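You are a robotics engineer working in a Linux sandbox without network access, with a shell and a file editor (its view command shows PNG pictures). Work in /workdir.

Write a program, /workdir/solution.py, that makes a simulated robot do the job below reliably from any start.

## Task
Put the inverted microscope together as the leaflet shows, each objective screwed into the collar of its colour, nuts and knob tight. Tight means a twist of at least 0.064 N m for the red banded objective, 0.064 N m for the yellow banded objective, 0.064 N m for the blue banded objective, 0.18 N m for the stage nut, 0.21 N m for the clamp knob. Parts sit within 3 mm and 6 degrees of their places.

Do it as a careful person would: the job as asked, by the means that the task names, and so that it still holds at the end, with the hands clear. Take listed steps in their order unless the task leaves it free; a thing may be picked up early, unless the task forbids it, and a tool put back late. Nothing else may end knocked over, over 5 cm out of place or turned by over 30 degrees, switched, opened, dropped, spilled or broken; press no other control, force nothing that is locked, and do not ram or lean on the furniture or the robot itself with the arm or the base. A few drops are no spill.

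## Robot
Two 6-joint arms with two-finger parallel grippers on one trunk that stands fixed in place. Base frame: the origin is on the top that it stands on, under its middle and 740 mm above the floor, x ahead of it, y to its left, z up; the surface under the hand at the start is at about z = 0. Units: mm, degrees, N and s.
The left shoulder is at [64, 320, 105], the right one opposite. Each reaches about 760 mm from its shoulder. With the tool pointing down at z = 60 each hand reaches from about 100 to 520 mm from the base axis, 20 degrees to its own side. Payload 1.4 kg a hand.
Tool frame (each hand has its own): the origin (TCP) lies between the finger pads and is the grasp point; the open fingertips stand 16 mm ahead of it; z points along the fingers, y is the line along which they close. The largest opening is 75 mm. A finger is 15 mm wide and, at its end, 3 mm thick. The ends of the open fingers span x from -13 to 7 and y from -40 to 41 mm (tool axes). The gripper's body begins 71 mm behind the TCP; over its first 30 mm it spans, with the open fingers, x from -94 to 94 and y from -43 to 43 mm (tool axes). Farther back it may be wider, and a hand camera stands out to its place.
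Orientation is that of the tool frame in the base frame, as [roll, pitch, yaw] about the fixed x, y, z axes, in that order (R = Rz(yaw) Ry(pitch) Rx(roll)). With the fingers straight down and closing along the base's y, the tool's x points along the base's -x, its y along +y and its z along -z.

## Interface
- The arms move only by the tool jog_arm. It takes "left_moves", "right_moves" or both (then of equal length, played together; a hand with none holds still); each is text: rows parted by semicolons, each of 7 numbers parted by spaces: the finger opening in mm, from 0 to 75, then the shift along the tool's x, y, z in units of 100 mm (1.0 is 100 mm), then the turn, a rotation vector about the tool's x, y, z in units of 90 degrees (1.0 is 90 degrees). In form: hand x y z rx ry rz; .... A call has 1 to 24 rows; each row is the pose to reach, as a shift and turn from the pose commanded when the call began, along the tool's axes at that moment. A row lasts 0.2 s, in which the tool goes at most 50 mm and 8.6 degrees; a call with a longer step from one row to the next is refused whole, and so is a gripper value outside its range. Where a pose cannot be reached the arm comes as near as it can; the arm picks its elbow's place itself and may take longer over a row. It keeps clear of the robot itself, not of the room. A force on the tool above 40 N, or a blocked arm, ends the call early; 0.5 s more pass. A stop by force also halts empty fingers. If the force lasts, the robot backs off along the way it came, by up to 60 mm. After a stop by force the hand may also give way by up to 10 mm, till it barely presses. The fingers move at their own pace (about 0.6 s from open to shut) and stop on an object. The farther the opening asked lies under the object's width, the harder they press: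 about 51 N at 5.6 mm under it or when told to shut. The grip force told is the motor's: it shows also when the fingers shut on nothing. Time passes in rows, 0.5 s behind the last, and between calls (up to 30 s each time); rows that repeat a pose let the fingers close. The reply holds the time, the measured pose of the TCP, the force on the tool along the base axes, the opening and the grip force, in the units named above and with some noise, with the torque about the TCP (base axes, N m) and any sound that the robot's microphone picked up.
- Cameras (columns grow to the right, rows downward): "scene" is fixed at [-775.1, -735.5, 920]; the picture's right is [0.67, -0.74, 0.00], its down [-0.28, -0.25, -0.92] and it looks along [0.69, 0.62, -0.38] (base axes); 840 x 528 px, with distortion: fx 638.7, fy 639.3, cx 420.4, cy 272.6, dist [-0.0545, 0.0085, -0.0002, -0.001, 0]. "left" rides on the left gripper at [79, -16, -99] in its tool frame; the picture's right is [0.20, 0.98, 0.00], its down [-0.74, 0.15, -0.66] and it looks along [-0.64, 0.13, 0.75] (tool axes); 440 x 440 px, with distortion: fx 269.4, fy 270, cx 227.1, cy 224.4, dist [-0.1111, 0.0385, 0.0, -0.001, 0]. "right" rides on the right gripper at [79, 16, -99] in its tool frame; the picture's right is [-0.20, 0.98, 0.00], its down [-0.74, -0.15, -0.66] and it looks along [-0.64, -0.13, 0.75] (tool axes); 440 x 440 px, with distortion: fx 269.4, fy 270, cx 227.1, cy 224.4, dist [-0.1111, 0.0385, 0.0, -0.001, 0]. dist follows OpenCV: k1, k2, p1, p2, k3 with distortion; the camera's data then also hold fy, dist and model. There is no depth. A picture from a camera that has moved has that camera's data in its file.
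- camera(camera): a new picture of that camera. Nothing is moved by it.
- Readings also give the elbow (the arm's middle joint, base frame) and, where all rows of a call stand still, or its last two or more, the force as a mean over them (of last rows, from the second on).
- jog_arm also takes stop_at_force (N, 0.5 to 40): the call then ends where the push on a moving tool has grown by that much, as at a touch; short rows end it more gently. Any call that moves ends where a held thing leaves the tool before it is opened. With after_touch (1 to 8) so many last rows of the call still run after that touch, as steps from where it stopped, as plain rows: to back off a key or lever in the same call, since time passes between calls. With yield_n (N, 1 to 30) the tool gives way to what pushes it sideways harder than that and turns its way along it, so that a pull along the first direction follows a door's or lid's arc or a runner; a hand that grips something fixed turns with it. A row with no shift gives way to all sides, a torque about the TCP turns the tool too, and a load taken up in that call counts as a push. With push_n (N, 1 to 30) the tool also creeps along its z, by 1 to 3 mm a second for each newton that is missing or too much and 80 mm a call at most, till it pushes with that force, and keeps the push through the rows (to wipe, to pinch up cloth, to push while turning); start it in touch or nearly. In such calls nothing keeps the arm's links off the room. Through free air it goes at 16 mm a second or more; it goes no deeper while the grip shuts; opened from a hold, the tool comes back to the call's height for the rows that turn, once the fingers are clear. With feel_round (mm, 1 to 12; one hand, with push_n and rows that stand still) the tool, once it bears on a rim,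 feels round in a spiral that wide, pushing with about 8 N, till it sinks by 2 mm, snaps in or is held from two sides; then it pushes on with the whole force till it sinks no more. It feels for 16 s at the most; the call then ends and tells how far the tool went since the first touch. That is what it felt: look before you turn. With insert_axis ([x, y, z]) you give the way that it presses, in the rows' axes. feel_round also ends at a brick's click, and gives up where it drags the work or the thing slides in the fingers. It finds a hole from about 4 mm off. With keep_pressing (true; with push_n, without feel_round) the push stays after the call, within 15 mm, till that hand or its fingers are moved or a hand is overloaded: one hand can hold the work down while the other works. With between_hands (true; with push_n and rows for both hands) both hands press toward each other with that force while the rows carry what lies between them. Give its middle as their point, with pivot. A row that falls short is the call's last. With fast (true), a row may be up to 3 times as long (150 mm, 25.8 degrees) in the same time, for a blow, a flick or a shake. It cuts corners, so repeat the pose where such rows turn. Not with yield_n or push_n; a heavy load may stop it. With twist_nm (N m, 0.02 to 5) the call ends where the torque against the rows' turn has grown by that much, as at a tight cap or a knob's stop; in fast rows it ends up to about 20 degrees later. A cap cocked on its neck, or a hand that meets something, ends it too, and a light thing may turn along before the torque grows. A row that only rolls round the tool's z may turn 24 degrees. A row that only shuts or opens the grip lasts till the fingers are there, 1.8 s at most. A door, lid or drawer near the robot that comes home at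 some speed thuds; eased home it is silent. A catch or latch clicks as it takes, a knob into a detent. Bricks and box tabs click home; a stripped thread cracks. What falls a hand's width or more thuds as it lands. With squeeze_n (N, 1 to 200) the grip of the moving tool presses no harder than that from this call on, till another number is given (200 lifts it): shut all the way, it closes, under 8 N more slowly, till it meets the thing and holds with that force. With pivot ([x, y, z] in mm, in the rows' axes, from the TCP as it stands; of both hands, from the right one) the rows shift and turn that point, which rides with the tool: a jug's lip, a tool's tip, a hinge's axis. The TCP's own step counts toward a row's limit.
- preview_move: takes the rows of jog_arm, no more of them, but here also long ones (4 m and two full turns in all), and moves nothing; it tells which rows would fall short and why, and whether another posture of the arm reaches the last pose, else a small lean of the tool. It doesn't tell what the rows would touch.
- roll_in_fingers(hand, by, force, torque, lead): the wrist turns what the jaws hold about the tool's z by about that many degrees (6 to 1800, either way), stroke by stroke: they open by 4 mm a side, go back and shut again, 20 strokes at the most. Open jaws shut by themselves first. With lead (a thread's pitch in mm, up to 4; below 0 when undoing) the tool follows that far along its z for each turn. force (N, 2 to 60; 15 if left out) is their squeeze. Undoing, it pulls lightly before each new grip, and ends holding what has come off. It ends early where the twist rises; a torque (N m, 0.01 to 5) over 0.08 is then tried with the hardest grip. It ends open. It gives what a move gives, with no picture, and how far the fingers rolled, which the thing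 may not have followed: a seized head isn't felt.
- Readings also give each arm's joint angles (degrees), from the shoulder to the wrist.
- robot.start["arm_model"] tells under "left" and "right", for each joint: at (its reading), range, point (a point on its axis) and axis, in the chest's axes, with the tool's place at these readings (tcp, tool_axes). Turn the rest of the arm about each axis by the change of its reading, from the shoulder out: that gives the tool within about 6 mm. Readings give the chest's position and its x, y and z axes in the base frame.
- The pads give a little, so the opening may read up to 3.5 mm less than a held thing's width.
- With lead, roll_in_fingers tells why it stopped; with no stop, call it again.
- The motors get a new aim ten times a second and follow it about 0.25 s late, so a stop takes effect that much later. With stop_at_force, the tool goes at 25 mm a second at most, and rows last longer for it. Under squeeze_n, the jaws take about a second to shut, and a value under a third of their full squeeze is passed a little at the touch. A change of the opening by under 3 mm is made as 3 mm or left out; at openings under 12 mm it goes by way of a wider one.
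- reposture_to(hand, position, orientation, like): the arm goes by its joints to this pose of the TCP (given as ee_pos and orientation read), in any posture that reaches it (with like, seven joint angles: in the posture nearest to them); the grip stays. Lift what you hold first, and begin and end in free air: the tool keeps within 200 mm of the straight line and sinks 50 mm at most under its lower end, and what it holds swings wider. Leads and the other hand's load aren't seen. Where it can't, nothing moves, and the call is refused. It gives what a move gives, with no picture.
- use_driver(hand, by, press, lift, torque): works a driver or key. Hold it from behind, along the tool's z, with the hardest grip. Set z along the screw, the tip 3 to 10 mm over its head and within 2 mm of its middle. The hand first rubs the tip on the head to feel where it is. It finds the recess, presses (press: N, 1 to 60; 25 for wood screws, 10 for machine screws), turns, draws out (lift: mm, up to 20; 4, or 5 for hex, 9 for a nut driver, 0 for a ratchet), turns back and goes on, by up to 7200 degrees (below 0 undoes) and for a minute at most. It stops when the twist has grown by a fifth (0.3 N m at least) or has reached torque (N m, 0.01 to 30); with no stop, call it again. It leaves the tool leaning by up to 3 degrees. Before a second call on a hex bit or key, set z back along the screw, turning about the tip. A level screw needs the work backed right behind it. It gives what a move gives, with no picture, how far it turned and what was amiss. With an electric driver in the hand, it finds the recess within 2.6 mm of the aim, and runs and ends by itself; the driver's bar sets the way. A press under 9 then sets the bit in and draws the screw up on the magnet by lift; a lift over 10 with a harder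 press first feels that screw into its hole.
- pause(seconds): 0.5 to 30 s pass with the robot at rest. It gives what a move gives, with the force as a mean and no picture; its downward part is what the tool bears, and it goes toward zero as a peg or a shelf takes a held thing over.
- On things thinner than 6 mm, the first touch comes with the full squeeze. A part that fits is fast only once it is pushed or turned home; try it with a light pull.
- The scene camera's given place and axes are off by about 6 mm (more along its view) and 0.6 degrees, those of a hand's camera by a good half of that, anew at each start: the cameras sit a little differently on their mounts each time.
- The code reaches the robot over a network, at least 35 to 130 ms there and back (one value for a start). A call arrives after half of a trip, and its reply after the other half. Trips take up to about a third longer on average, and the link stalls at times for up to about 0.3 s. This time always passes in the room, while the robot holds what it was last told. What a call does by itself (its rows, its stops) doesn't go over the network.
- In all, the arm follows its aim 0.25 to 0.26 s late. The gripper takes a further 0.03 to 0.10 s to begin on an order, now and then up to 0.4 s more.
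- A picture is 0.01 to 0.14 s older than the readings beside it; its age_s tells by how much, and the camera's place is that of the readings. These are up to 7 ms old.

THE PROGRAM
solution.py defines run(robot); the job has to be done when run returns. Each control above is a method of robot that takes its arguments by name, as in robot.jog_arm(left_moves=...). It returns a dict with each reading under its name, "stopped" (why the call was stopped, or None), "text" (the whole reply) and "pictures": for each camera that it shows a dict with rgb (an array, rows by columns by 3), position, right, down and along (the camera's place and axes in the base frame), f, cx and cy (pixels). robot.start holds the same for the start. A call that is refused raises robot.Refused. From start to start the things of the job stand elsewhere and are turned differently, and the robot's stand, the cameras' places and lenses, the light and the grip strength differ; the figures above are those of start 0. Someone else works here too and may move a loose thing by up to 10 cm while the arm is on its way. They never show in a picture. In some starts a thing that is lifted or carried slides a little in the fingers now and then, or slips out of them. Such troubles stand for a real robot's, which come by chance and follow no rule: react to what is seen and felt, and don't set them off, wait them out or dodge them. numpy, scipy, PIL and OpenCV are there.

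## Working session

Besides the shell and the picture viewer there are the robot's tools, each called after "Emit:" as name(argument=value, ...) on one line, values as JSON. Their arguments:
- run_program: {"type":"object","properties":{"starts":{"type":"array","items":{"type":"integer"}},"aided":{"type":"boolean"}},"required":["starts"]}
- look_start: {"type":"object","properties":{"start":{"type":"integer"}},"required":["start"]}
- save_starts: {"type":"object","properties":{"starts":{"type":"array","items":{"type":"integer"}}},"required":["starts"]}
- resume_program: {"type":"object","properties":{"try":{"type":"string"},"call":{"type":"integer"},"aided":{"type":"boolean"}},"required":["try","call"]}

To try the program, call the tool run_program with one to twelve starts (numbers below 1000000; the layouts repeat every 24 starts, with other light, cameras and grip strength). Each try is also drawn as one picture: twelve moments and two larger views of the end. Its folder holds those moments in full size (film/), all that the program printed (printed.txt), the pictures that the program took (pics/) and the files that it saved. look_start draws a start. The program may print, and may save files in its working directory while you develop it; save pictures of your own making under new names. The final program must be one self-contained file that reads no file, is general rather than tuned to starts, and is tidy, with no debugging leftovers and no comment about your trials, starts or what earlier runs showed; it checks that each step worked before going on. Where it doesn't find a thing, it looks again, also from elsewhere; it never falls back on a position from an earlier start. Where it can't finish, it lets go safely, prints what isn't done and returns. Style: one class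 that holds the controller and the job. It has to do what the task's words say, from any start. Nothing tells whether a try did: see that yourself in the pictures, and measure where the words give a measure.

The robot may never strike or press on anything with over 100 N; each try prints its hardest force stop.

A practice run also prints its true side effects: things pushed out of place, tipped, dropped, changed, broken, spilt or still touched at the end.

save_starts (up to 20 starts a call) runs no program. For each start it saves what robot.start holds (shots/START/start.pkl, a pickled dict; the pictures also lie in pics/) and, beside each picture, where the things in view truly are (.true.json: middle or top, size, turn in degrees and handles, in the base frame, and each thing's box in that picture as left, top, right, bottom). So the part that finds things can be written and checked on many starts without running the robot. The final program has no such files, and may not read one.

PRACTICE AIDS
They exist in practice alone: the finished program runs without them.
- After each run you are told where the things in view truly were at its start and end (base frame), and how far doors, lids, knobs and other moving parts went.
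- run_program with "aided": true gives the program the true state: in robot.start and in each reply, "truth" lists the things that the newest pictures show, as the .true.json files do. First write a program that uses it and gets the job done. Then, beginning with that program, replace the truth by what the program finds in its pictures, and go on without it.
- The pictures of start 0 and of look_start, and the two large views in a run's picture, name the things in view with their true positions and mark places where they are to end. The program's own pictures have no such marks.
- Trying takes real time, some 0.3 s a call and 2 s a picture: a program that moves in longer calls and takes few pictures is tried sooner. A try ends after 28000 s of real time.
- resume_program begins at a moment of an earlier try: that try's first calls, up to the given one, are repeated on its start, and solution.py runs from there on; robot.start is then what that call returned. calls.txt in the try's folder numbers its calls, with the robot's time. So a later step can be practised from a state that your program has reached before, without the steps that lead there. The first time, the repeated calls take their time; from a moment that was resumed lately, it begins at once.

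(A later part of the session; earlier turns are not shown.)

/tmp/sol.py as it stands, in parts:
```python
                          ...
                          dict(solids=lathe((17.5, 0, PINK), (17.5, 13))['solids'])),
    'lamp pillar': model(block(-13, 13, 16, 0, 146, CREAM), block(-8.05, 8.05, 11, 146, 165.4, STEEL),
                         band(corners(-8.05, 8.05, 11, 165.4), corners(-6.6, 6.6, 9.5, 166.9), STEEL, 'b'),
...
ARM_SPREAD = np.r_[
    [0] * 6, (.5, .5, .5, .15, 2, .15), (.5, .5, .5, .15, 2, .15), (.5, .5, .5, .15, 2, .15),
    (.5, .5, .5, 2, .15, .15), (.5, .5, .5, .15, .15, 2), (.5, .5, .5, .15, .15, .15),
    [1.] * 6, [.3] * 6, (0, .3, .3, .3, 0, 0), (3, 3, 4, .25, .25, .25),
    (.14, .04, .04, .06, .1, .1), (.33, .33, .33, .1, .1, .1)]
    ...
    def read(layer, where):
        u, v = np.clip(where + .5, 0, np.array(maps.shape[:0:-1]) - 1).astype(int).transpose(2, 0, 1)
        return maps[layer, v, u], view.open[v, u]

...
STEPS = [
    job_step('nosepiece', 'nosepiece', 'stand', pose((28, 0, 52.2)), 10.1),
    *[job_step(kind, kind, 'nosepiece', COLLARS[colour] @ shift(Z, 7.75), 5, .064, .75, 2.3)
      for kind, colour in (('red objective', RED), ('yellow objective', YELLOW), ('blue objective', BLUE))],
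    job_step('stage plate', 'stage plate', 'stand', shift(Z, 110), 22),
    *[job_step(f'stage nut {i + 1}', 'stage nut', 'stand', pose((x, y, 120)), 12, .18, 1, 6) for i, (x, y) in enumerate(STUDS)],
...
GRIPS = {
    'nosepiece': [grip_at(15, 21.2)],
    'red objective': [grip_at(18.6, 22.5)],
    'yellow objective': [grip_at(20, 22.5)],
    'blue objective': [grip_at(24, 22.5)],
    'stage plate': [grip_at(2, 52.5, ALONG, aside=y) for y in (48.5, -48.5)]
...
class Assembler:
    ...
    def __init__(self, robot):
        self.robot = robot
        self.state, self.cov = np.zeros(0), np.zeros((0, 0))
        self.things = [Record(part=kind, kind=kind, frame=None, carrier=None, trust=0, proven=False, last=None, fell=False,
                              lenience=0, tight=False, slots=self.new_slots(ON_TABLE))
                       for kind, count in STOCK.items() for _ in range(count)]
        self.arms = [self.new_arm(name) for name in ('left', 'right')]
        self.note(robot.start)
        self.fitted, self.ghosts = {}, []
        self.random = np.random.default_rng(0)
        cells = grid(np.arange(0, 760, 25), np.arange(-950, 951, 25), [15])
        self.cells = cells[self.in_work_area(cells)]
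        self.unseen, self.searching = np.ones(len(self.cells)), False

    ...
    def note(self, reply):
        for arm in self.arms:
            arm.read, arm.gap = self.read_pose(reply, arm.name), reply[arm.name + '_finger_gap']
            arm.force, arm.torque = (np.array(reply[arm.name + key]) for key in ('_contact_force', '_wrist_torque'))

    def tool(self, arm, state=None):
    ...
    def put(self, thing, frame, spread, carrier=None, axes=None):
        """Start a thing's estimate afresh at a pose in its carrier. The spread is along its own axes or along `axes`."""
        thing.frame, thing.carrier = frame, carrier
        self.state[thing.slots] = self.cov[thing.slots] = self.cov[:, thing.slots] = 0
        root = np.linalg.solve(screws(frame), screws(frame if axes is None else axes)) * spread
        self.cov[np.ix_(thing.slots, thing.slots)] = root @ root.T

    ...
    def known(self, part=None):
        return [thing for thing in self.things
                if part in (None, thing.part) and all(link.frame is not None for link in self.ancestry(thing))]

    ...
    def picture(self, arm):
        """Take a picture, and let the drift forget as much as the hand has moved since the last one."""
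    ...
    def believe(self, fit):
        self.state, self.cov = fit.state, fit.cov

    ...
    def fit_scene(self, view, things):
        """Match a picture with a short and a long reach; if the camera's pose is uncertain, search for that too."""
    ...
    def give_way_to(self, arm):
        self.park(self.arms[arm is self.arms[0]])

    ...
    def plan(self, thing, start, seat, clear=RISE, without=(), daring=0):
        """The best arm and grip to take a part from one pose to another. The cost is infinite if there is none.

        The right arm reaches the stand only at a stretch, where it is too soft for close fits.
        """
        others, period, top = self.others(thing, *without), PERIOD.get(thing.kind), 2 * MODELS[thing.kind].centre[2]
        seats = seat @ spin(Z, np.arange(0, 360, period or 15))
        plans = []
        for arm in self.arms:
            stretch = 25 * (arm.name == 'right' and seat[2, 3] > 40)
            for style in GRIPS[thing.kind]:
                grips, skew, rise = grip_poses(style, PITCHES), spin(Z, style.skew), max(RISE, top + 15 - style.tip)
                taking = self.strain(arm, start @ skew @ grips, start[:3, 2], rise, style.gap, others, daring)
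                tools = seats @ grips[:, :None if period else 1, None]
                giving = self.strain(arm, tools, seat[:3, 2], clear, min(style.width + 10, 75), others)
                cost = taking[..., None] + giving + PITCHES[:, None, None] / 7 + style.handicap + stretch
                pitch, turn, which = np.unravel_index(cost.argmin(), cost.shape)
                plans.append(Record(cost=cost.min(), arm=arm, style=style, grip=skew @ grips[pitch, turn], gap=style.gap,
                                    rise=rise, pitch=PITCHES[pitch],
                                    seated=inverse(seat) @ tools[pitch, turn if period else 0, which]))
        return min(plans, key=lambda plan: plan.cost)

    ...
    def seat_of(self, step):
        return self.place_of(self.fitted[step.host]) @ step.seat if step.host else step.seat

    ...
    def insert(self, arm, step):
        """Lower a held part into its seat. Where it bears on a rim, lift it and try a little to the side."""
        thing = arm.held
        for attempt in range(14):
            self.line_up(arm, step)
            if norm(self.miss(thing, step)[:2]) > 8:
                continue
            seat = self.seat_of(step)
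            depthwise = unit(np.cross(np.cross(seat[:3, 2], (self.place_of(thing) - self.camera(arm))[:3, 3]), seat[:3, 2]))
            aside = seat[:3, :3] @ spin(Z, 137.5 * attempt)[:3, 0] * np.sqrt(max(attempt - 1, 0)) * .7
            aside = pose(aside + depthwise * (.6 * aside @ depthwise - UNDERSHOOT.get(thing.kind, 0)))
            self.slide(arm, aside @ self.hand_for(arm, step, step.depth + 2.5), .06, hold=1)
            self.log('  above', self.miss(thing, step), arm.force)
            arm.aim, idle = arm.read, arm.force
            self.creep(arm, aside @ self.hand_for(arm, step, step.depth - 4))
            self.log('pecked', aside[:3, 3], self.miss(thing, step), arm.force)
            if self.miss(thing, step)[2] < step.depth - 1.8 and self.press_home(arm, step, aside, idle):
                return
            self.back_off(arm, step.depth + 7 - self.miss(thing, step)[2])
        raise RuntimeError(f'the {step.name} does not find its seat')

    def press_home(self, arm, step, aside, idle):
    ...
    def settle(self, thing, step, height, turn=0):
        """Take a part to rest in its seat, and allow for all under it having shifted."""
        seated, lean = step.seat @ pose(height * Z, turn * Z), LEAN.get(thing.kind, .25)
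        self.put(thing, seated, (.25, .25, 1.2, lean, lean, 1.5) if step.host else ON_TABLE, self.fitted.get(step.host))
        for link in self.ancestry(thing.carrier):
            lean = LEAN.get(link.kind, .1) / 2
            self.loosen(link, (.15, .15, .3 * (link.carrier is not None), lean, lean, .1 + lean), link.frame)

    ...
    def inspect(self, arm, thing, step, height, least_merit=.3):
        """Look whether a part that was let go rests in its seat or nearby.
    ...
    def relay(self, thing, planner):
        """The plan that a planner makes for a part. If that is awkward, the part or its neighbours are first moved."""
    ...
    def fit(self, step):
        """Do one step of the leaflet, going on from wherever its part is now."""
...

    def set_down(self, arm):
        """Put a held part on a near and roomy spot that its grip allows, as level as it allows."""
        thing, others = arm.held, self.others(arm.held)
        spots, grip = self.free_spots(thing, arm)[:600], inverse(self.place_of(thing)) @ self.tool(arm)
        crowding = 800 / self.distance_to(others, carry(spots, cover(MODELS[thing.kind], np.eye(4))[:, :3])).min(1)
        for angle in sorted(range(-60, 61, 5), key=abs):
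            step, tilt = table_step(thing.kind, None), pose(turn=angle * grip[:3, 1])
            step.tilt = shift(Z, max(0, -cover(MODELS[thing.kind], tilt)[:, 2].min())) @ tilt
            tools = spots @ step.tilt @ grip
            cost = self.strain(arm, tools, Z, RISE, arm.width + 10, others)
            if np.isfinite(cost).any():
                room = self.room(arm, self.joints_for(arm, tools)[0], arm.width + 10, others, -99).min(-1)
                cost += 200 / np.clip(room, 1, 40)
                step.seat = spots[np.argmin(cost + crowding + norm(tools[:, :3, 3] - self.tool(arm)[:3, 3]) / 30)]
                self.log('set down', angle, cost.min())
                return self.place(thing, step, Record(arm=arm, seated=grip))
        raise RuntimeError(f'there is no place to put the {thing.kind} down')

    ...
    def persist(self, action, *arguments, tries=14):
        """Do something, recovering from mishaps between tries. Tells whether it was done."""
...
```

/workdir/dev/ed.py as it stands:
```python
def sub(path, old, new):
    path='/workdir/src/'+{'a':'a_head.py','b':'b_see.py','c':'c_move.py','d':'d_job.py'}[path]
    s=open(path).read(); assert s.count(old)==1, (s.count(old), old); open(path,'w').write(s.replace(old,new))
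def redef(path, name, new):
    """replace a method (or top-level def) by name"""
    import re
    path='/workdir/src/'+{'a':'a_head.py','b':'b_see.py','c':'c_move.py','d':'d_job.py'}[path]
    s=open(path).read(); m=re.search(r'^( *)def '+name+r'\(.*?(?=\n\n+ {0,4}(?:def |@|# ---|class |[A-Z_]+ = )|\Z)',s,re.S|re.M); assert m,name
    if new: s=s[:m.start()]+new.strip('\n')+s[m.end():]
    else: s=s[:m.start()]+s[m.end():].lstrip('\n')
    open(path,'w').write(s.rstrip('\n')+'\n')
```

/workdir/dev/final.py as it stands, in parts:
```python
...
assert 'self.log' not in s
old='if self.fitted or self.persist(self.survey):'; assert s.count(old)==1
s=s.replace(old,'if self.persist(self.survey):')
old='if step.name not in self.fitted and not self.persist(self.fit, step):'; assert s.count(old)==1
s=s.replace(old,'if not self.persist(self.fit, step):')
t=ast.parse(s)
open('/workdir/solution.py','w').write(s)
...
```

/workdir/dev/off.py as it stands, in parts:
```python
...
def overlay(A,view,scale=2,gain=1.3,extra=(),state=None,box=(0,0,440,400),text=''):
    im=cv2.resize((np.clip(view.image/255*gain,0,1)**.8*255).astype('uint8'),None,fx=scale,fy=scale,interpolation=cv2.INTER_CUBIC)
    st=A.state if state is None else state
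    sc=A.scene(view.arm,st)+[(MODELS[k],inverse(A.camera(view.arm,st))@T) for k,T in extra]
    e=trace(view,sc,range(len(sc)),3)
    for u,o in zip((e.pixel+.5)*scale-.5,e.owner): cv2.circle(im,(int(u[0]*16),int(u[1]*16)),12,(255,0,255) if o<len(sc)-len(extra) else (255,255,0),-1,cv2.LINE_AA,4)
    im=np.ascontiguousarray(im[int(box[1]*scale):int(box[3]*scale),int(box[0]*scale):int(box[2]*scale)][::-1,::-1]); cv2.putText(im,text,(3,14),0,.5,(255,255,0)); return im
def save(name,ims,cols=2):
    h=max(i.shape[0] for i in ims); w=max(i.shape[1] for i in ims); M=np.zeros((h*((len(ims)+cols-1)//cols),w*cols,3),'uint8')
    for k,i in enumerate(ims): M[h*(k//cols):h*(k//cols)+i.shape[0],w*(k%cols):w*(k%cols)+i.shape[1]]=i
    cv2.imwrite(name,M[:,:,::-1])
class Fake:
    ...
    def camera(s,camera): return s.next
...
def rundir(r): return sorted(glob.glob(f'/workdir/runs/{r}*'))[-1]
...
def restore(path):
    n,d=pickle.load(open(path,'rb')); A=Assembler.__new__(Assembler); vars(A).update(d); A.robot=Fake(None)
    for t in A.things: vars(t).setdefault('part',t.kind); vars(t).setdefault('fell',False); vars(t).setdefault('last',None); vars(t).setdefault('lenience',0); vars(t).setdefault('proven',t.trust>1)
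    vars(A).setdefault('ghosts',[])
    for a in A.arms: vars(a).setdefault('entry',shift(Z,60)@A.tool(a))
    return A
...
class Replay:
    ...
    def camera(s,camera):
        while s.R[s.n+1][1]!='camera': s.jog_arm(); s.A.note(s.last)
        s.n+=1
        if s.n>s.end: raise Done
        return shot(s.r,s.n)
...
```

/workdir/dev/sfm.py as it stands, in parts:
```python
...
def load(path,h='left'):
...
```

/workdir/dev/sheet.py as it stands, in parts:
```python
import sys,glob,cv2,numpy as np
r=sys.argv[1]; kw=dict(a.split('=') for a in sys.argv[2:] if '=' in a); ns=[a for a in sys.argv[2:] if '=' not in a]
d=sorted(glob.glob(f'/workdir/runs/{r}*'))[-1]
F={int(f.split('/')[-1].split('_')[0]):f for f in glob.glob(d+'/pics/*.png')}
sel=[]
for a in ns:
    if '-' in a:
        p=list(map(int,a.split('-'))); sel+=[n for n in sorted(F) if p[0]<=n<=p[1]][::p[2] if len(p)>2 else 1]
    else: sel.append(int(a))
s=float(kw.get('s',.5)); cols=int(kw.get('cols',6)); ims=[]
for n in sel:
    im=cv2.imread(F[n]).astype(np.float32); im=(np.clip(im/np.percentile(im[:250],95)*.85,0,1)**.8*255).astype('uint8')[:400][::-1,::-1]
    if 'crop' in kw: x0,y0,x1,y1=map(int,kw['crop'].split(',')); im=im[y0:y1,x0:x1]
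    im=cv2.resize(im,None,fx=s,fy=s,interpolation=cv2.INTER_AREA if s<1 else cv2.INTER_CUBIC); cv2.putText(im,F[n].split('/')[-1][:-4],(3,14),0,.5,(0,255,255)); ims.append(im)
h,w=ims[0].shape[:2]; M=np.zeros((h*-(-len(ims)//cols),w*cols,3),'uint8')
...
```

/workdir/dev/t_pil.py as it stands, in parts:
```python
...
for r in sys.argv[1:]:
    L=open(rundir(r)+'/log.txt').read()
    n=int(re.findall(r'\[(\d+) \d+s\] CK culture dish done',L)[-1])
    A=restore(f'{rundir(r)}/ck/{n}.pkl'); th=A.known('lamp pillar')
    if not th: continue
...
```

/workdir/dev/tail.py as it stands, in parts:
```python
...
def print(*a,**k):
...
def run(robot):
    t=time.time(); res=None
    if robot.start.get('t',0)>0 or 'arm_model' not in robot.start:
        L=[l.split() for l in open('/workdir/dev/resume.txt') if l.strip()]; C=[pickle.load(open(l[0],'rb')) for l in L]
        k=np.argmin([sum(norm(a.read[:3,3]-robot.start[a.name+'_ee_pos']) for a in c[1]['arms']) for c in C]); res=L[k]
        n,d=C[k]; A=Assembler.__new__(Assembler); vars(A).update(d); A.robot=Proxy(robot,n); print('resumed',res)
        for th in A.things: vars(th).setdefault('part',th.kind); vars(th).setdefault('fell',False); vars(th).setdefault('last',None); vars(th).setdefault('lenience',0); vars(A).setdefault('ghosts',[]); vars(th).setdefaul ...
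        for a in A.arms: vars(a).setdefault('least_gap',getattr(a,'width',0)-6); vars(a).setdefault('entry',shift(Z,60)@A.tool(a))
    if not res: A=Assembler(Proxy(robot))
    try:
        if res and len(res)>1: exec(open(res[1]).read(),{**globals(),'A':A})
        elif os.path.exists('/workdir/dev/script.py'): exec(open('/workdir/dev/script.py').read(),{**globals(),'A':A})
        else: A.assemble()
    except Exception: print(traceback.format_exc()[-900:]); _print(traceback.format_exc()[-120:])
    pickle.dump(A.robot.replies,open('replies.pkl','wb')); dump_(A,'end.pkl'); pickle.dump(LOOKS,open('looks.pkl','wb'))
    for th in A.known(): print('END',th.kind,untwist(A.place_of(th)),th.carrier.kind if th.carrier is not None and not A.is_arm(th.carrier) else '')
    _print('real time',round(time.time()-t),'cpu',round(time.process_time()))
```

View /workdir/v/a.png

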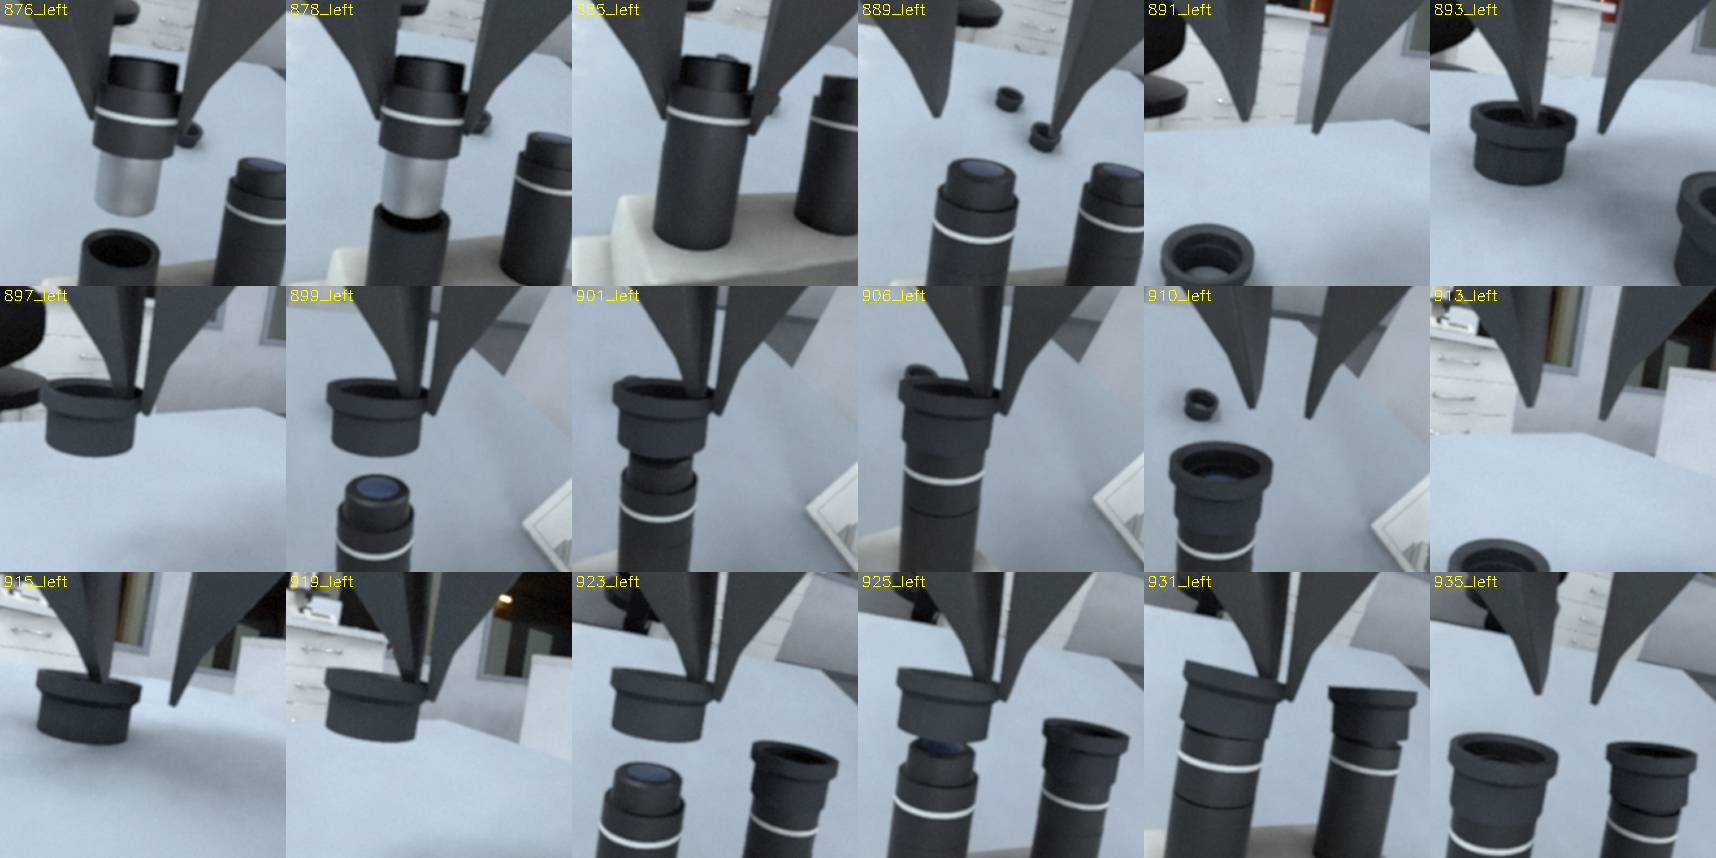

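```bash
cd /workdir/dev; python3 sheet.py 056_start83 923 925 931 935 s=1.8 cols=2; tail -22 ../runs/056_start83/calls.txt | tr '\n' ';'; for n in 923 925 931 935; do python3 -c "
import json;d=json.load(open('../runs/056_start83/pics/${n}_left.json'));print(d['position'],d['along'])"; done
```

```text
4 (1440, 1584, 3)
857 1859.9 s jog_arm;858 1861.9 s jog_arm;859 1861.9 s camera;860 1864.9 s jog_arm;861 1866.9 s jog_arm;862 1870.1 s jog_arm;863 1870.4 s camera;864 1872.6 s jog_arm;865 1872.7 s camera;866 1875.4 s jog_arm;867 1877.4 s jog_arm;868 1879.1 s jog_arm;869 1880.9 s jog_arm;870 1880.9 s camera;871 1883.8 s jog_arm;872 1885.0 s jog_arm;873 1886.5 s jog_arm;874 1886.6 s camera;875 1889.1 s pause;876 1890.2 s jog_arm;877 1891.6 s jog_arm;878 1894.2 s jog_arm;[170.7, 332.7, 245.5] [0.3709, 0.8455, -0.3841]
[169.8, 328.4, 239.7] [0.3716, 0.8363, -0.403]
[171.7, 322.8, 222.8] [0.3766, 0.8392, -0.3922]
[175.0, 336.3, 244.1] [0.3598, 0.8481, -0.3889]
```

View /workdir/v/a.png

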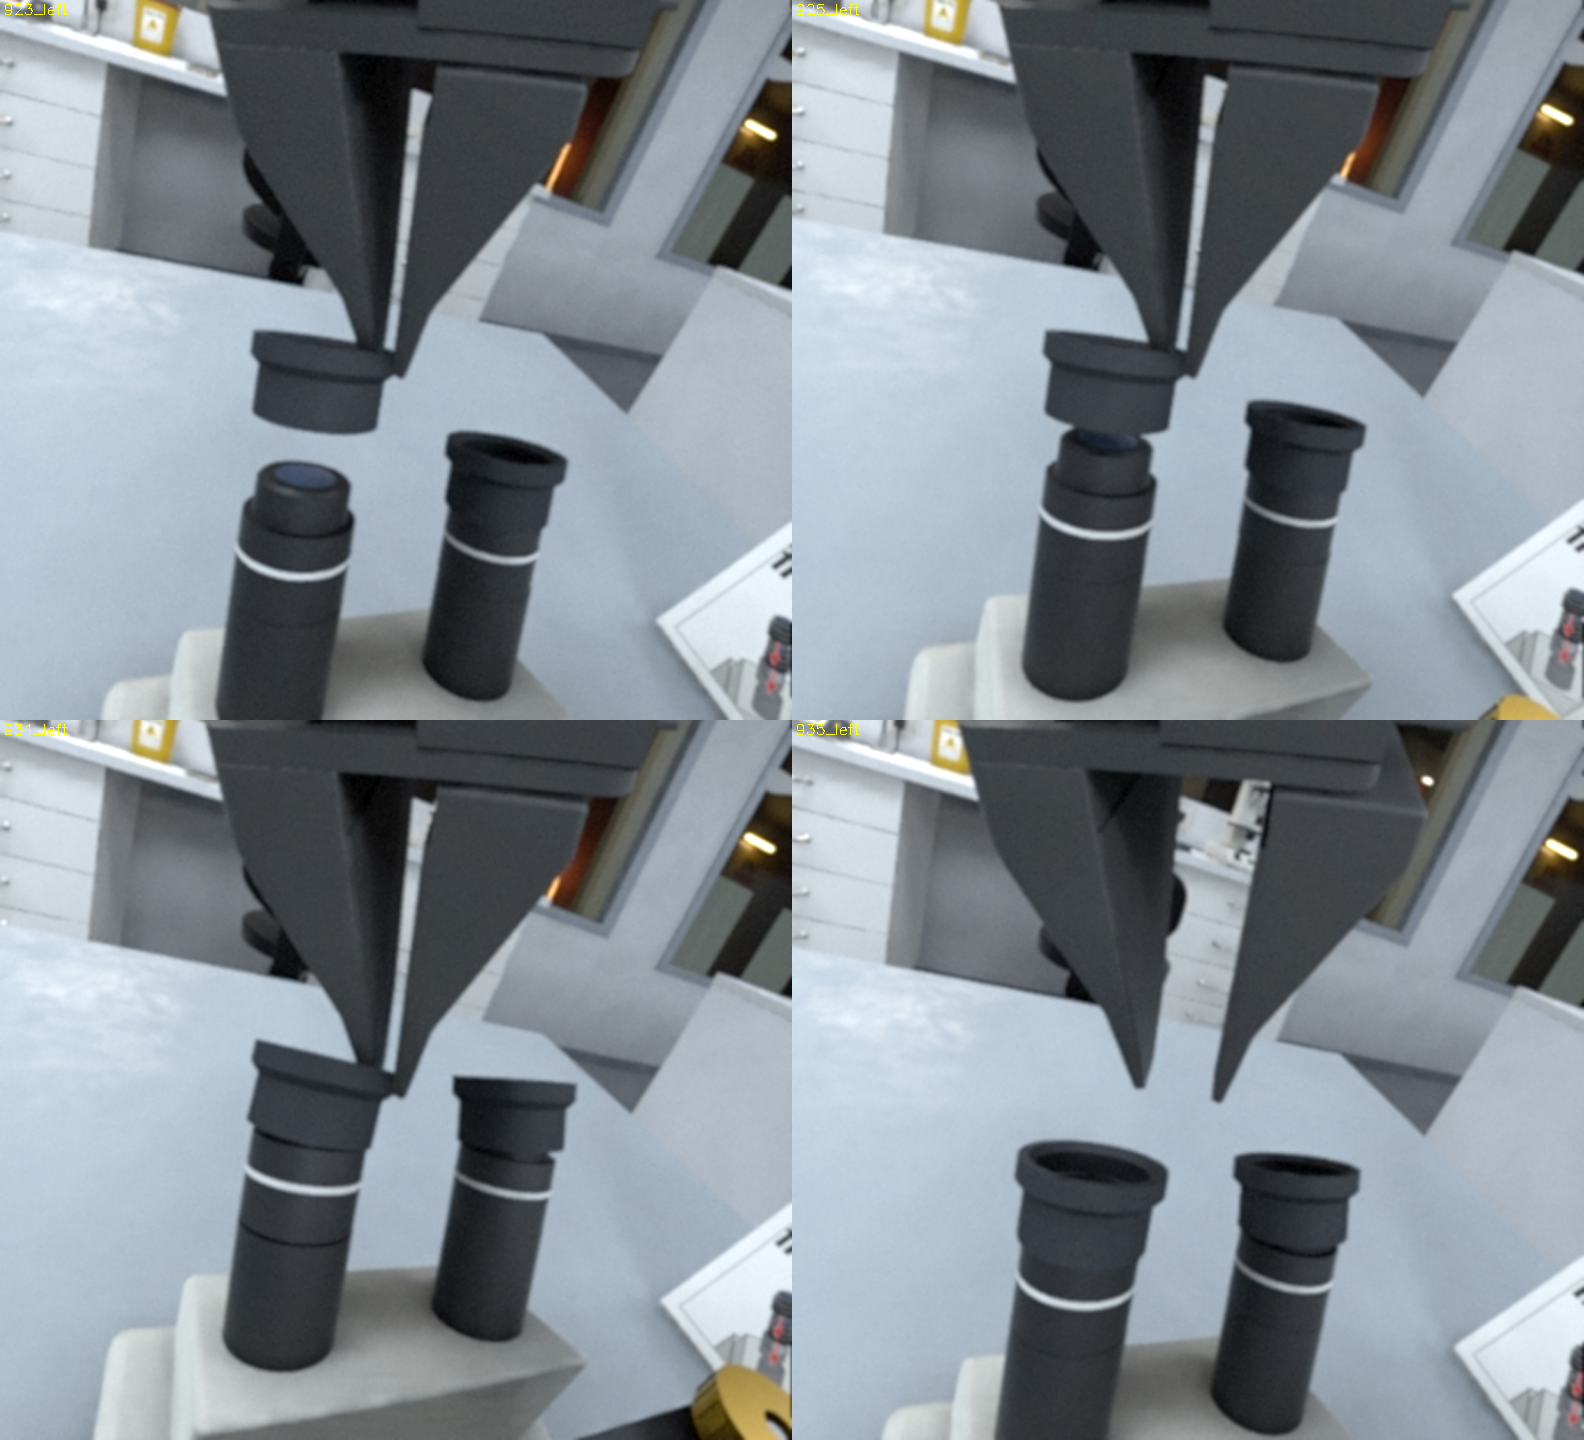

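```bash
cd /workdir/dev; cat > e2.py <<'E'
from ed import *
sub('d',"""    def set_down(self, arm):
""","""    def recheck(self, step):
        \"\"\"Look whether a fitted part has since been jolted askew, and if so put it on anew.\"\"\"
        thing = self.fitted.pop(step.name, None)
        if thing:
            self.give_way_to(self.arms[0])
            self.settle(thing, step, step.rest)
            self.inspect(self.arms[0], thing, step, step.rest)
        self.fit(step)

    def set_down(self, arm):
""")
sub('d',"""        if self.fitted or self.persist(self.survey):
            for step in STEPS:
                if step.name not in self.fitted and not self.persist(self.fit, step):
                    break
""","""        if (self.fitted or self.persist(self.survey)) and all(step.name in self.fitted or self.persist(self.fit, step) for step in STEPS):
            for step in 2 * [step for step in STEPS if step.kind == 'eyecup']:
                self.persist(self.recheck, step)
""")
sub('d',"""        The right arm reaches the stand only at a stretch, where it is too soft for close fits.
""","""        The right arm reaches the stand only at a stretch, where it is too soft for close fits.
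        Grips with which the part has missed its seat are avoided.
""")
sub('d',"""        for arm in self.arms:
            stretch = 25 * (arm.name == 'right' and seat[2, 3] > 40)
            for style in GRIPS[thing.kind]:
""","""        for arm in self.arms:
            for style in GRIPS[thing.kind]:
                risk = (seat[2, 3] > 40) * (25 * (arm.name == 'right') + 45 * (style.width == thing.poor_width))
""")
sub('d',"style.handicap + stretch","style.handicap + risk")
sub('d',"""        raise RuntimeError(f'the {step.name} does not find its seat')
""","""        thing.poor_width = arm.width
        raise RuntimeError(f'the {step.name} does not find its seat')
""")
sub('b',"lenience=0, tight=False, slots","lenience=0, poor_width=None, tight=False, slots")
E
python3 e2.py
python3 - <<'E'
s=open('/workdir/dev/final.py').read()
a=s.index("old='if self.fitted or"); b=s.index("t=ast.parse(s)")
s=s[:a]+"""old='if (self.fitted or self.persist(self.survey)) and all(step.name in self.fitted or self.persist('; assert s.count(old)==1
s=s.replace(old,'if self.persist(self.survey) and all(self.persist(')
"""+s[b:]
open('/workdir/dev/final.py','w').write(s)
for f,v in (('off.py','t'),('tail.py','th')):
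    s=open('/workdir/dev/'+f).read(); o=f"vars({v}).setdefault('lenience',0);"; assert s.count(o)==1
    open('/workdir/dev/'+f,'w').write(s.replace(o,o+f" vars({v}).setdefault('poor_width',None);"))
E
cat > t_re.py <<'E'
from off import *
import re
for r in sys.argv[1:]:
    L=open(rundir(r)+'/log.txt').read()
    n=int(re.findall(r'\[(\d+) \d+s\] CK culture dish done',L)[-1])
    A=restore(f'{rundir(r)}/ck/{n}.pkl'); th=A.known('lamp pillar')[0]; th.poor_width=32
    step=[s for s in STEPS if s.name=='lamp pillar'][0]
    A.take=lambda t,p: print('  take',p.arm.name,p.cost,p.pitch,p.style.width)
    def place(t,s,p): A.put(t,s.seat,(1,1,.1,.1,.1,1))
    A.place=place; A.robot.last={}; t=time.time()
    p=A.relay(th,lambda start:A.plan(th,start,A.seat_of(step),step.clear)); print(r,p.arm.name,p.cost,p.pitch,p.style.width,p.style.tip,time.time()-t)
E
ulimit -v 2500000; timeout 400 python3 t_re.py 050_start45 051_start62 051_start72 051_start65 051_start84; ls ../runs/050_start59/ ../runs/050_start59/pics | head -20
```

```text
relay lamp pillar [ 294.86 -100.27    0.      0.      0.    175.46] 81.9 25.9
  take left 29.835502215078552 50 32
CK lamp pillar relayed
050_start45 left 25.898505449094863 40 26 104 9.715741395950317
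relay lamp pillar [310.89 -44.28   0.     0.     0.    72.75] 89.14 24.78
  take left 25.38833047166802 45 32
CK lamp pillar relayed
051_start62 left 24.783786960613064 35 26 104 10.580933332443237
relay lamp pillar [297.67  -7.66   0.     0.     0.    66.11] 79.6 23.16
  take left 27.033863247389338 40 32
CK lamp pillar relayed
051_start72 left 23.15618314985683 35 26 104 10.407264232635498
relay lamp pillar [163.78 587.36   0.     0.     0.   123.64] 75.65 27.65
  take left 25.818070248461446 40 32
CK lamp pillar relayed
051_start65 left 27.652217282155142 35 26 104 11.920560121536255
relay lamp pillar [259.52 -32.34   0.     0.     0.    66.79] 77.35 25.11
  take left 25.355986478433994 35 32
CK lamp pillar relayed
051_start84 left 25.10507467721206 35 26 104 12.441919326782227
../runs/050_start59/:
calls.txt
ck
film.png
log.txt
looks.pkl
ov
printed.txt
replies.pkl
solution.pyls: cannot access '../runs/050_start59/pics': No such file or directory
```

```bash
cd /workdir/dev; cat > t_83.py <<'E'
from off import *
import re
L=open(rundir('050_start59')+'/log.txt').read()
n=int(re.findall(r'\[(\d+) \d+s\] CK eyecup 2 done',L)[-1])
A=restore(f"{rundir('050_start59')}/ck/{n}.pkl"); arm=A.arms[0]
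f='/workdir/runs/056_start83/pics/935_left'; d=json.load(open(f+'.json')); d['rgb']=cv2.imread(f+'.png')[:,:,::-1]; A.robot.next={'pictures':{'left':d}}
A.cov[arm.slots,arm.slots]+=2*np.r_[5,5,3,1,1,1,ARM_SPREAD[6:]]**2
v=A.picture(arm); print(A.camera(arm)[:3,3])
things=[t for t in A.known() if t.kind!='leaflet']
best=max((A.fit_scene(v,things) for _ in range(4)),key=lambda f:f.agreed); print(best.agreed,best.expected); A.believe(best)
ims=[overlay(A,v)]
for seed in range(6):
    B=copy.deepcopy(A); B.random=np.random.default_rng(seed); step=STEPS[-2]
    def stop(*a): raise Done
    B.vantage=stop; B.give_way_to=lambda a:0
    try: B.recheck(step); print('accepted')
    except Done: print('doubted')
v.arm=B.arms[0]; ims.append(overlay(B,v)); save('/workdir/v/a.png',ims)
E
ulimit -v 2500000; timeout 400 python3 t_83.py
```

```text
Traceback (most recent call last):
  File "/workdir/dev/t_83.py", line 5, in <module>
    A=restore(f"{rundir('050_start59')}/ck/{n}.pkl"); arm=A.arms[0]
  File "/workdir/dev/off.py", line 34, in restore
    n,d=pickle.load(open(path,'rb')); A=Assembler.__new__(Assembler); vars(A).update(d); A.robot=Fake(None)
                    ~~~~^^^^^^^^^^^
FileNotFoundError: [Errno 2] No such file or directory: '/workdir/runs/050_start59/ck/1013.pkl'
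```

View /workdir/v/a.png

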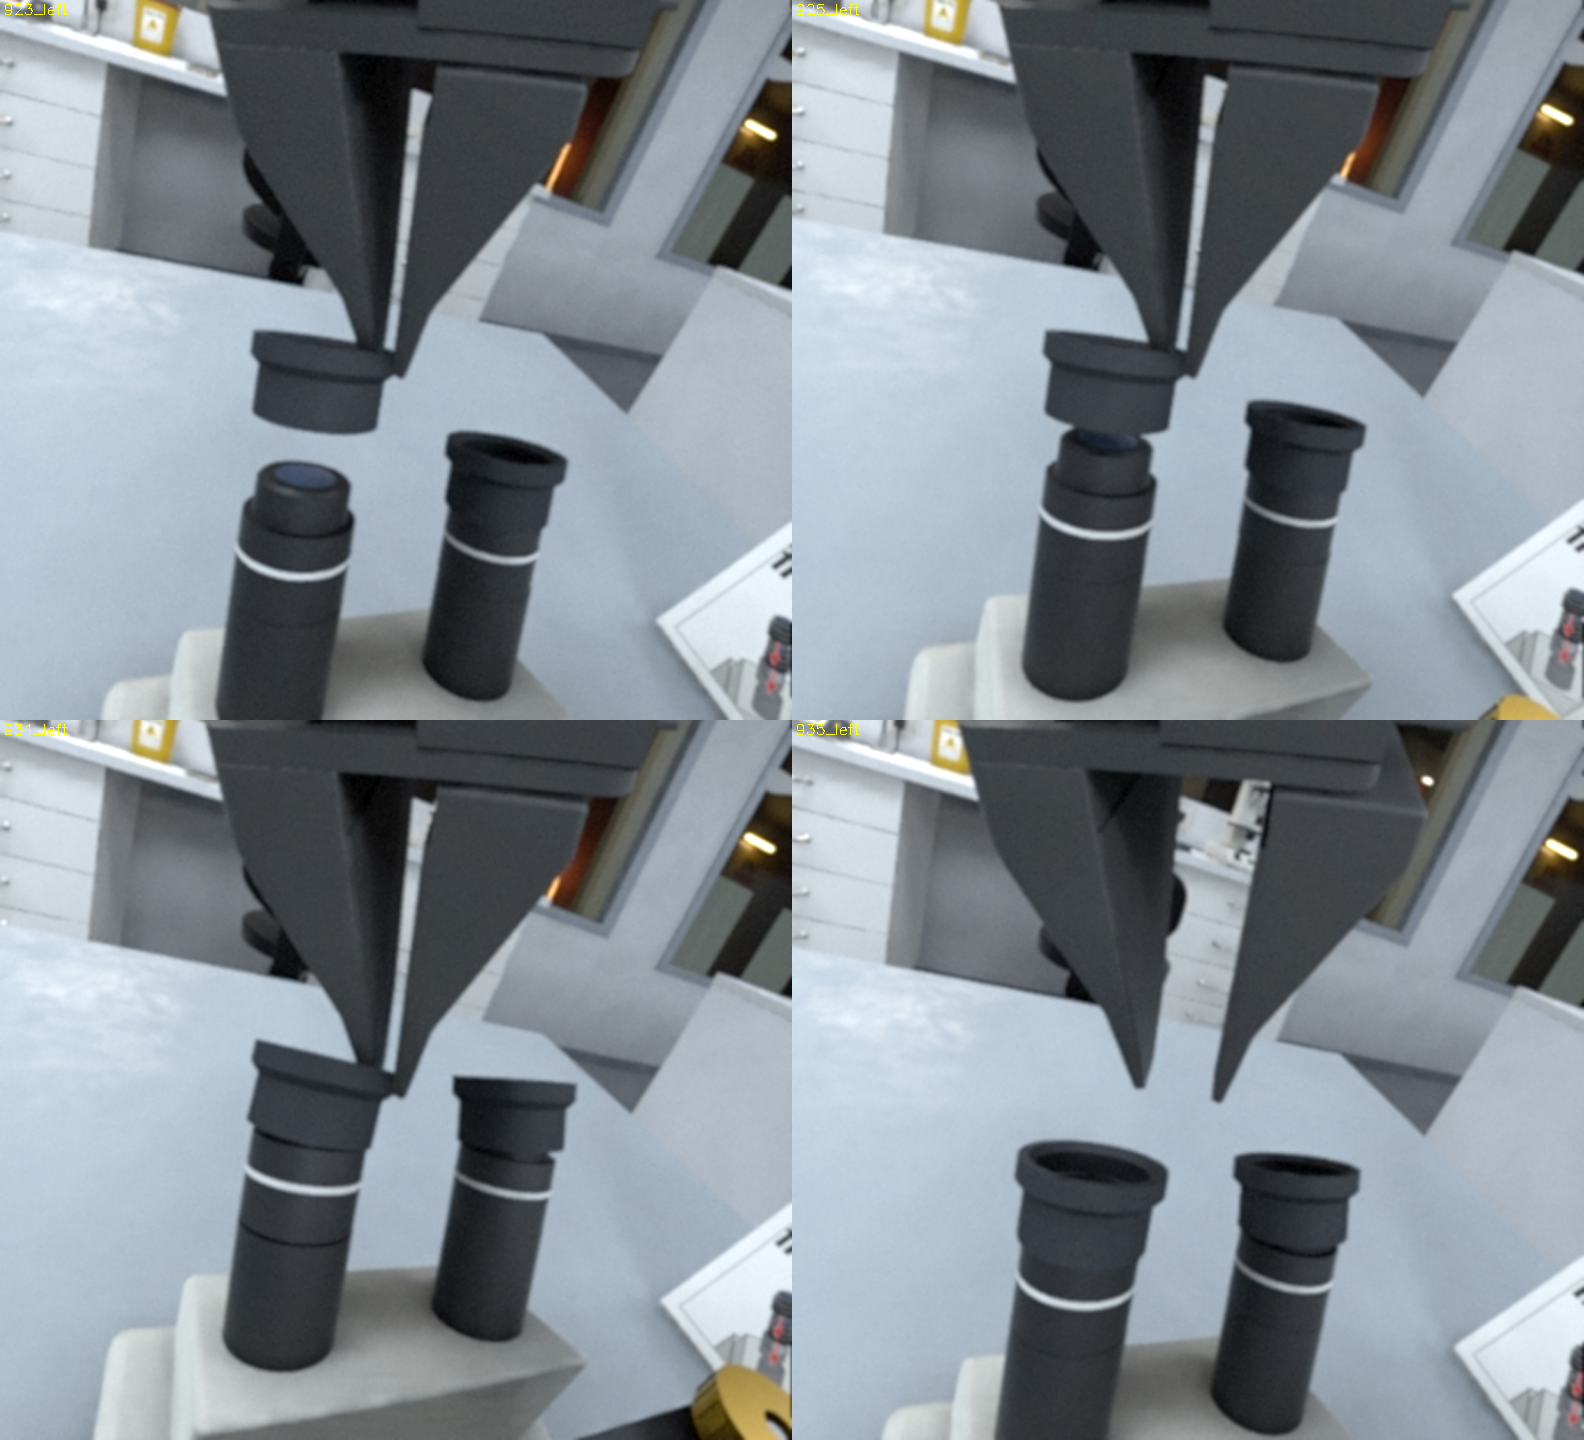

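```bash
cd /workdir/dev; sed -i "s/CK eyecup 2 done/CK eyecup 2 brought/; s/; arm=A.arms\[0\]$/; arm=A.arms[0]; th=arm.held; A.settle(th,STEPS[-1],0); arm.held=None; A.fitted['eyecup 2']=th; arm.gap=17/" t_83.py; ulimit -v 2500000; timeout 400 python3 t_83.py
```

```text
Traceback (most recent call last):
  File "/workdir/dev/t_83.py", line 5, in <module>
    A=restore(f"{rundir('050_start59')}/ck/{n}.pkl"); arm=A.arms[0]; th=arm.held; A.settle(th,STEPS[-1],0); arm.held=None; A.fitted['eyecup 2']=th; arm.gap=17
  File "/workdir/dev/off.py", line 34, in restore
    n,d=pickle.load(open(path,'rb')); A=Assembler.__new__(Assembler); vars(A).update(d); A.robot=Fake(None)
                    ~~~~^^^^^^^^^^^
FileNotFoundError: [Errno 2] No such file or directory: '/workdir/runs/050_start59/ck/1001.pkl'
```

```bash
cd /workdir/dev; ls ../runs/050_start59/ck | sort -n | tr '\n' ' '; N=$(ls ../runs/050_start59/ck | sort -n | tail -1); python3 - $N <<'E'
import sys
s=open('t_83.py').read().split('\n')
s[4]=f"A=restore('/workdir/runs/050_start59/ck/{sys.argv[1]}'); arm=A.arms[0]; arm.held=None; arm.gap=17\nfor s in STEPS:\n    if s.name not in A.fitted: th=[t for t in A.things if t.part==s.kind and not any(t is d for d in A.fitted.values())][0]; th.kind=th.part; A.settle(th,s,0); A.fitted[s.name]=th"
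open('t_83.py','w').write('\n'.join(s))
E
ulimit -v 2500000; timeout 400 python3 t_83.py
```

```text
22.pkl 35.pkl 45.pkl 59.pkl 68.pkl 98.pkl 110.pkl 119.pkl 150.pkl 164.pkl 173.pkl 206.pkl 215.pkl 234.pkl 259.pkl 274.pkl 344.pkl 463.pkl 485.pkl [178.36 335.86 244.6 ]
307.65999999999997 373.99999999999983
slip eyecup [-0.    0.    1.2   2.86 -4.98  0.49] 1.37
look left 71/77 s0 eyecup84
inspected [ 0.01  0.39  1.2   3.43 -5.87  0.  ] 0.84
doubted
slip eyecup [ 0.    0.    0.9   2.82 -5.01 -0.1 ] 1.37
look left 70/77 s0 eyecup84
inspected [ 0.    0.4   1.19  3.46 -5.89  0.  ] 0.84
doubted
slip eyecup [-0.    0.    0.83  3.   -6.21  0.38] 1.36
look left 70/77 s0 eyecup84
inspected [ 0.01  0.39  1.19  3.44 -5.87  0.  ] 0.84
doubted
slip eyecup [ 0.    0.    1.08  3.33 -4.45  1.  ] 1.37
look left 71/77 s0 eyecup84
inspected [ 0.02  0.39  1.19  3.44 -5.85  0.  ] 0.84
doubted
slip eyecup [ 0.    0.    1.05  4.64 -4.92  0.54] 1.37
look left 70/77 s1 eyecup84
inspected [ 0.02  0.4   1.21  3.47 -5.87  0.  ] 0.84
doubted
slip eyecup [ 0.    0.    0.67  3.79 -5.27 -0.28] 1.36
look left 71/77 s0 eyecup84
inspected [ 0.01  0.39  1.19  3.47 -5.86 -0.  ] 0.84
doubted
```

```bash
cd /workdir/dev; cat > lasts.py <<'E'
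import sys,glob,cv2,numpy as np
ims=[]
for d in sorted(glob.glob(f'/workdir/runs/{sys.argv[1]}_*')):
    f=max(glob.glob(d+'/pics/*.png'),key=lambda f:int(f.split('/')[-1].split('_')[0]))
    im=cv2.imread(f).astype(np.float32); im=(np.clip(im/np.percentile(im[:250],95)*.85,0,1)**.7*255).astype('uint8')[:400][::-1,::-1][170:400,50:390]
    im=cv2.resize(im,None,fx=1.35,fy=1.35,interpolation=cv2.INTER_CUBIC); cv2.putText(im,d.split('_')[-1],(3,16),0,.6,(0,0,255),2); ims.append(im)
cols=4; h,w=ims[0].shape[:2]; M=np.zeros((h*-(-len(ims)//cols),w*cols,3),'uint8')
for k,i in enumerate(ims): M[h*(k//cols):h*(k//cols+1),w*(k%cols):w*(k%cols+1)]=i
cv2.imwrite('/workdir/v/a.png',M)
E
python3 lasts.py 056; cd ..; python3 dev/final.py; tail -32 solution.py
```

```text
1979 lines; longest 130 ; open(): False
                self.back_off(arm, (45 if arm.held else 10) + max((arm.entry - self.tool(arm))[:3, 3] @ arm.way_out, 10))
            if arm.held:
                self.set_down(arm)

    def persist(self, action, *arguments, tries=14):
        """Do something, recovering from mishaps between tries. Tells whether it was done."""
        for attempt in range(tries):
            try:
                if attempt:
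                    self.recover()
                action(*arguments)
                return True
            except (RuntimeError, ValueError, self.robot.Refused) as trouble:
                print(f'Trouble: {trouble}.')
        return False

    def withdraw(self):
        for arm in self.arms:
            self.park(arm)

    def assemble(self):
        if self.persist(self.survey) and all(self.persist(self.fit, step) for step in STEPS):
            for step in 2 * [step for step in STEPS if step.kind == 'eyecup']:
                self.persist(self.recheck, step)
        self.persist(self.recover, tries=2)
        self.persist(self.withdraw)
        undone = [step.name for step in STEPS if step.name not in self.fitted]
        print('Not done: ' + ', '.join(undone) + '.' if undone else 'The microscope is put together.')


def run(robot):
    Assembler(robot).assemble()
```

View /workdir/v/a.png

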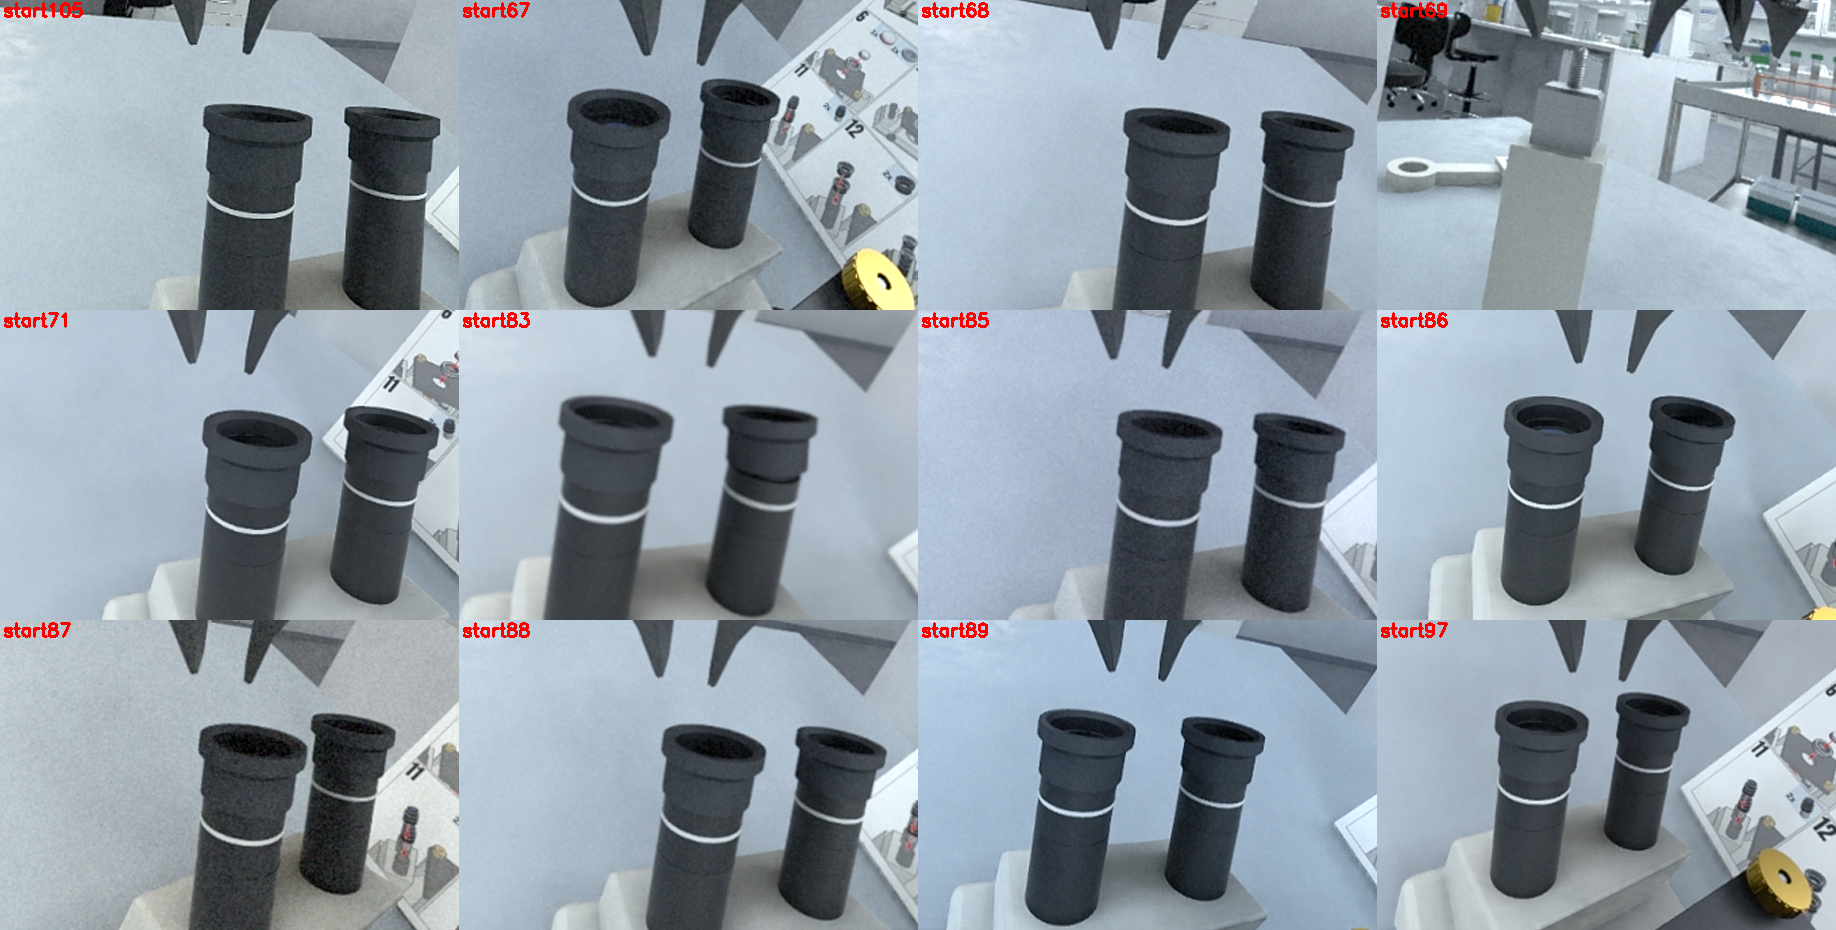

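```bash
cd /workdir/dev; cat > greens.py <<'E'
import sys,glob,cv2,numpy as np
ims=[]
for d in sorted(glob.glob(f'/workdir/runs/{sys.argv[1]}_*')):
    F=sorted(glob.glob(d+'/pics/*_left.png'),key=lambda f:-int(f.split('/')[-1].split('_')[0])); got=[]
    for f in F[:110]:
        im=cv2.imread(f).astype(np.float32); g=(im[...,1]>1.45*im[...,0])&(im[...,1]>1.5*im[...,2])&(im[...,1]>25); g[300:]=0
        if g.sum()>700:
            y,x=np.median(np.argwhere(g),0).astype(int)
            im=(np.clip(im/np.percentile(im[:250],95)*.85,0,1)**.7*255).astype('uint8'); im=np.pad(im,((70,70),(70,70),(0,0)))[y:y+125,x:x+140][::-1,::-1]
            im=cv2.resize(im,None,fx=2.1,fy=2.1,interpolation=cv2.INTER_CUBIC); cv2.putText(im,d.split('_')[-1][5:]+' '+f.split('/')[-1][:-9],(3,16),0,.6,(0,0,255),2); got.append(im)
            if len(got)==2: break
    if len(got)==2: ims+=got[::-1]
cols=6; h,w=ims[0].shape[:2]; M=np.zeros((h*-(-len(ims)//cols),w*cols,3),'uint8')
for k,i in enumerate(ims): M[h*(k//cols):h*(k//cols+1),w*(k%cols):w*(k%cols+1)]=i
cv2.imwrite('/workdir/v/a.png',M)
E
python3 greens.py 056
```

```text
(no output)
```

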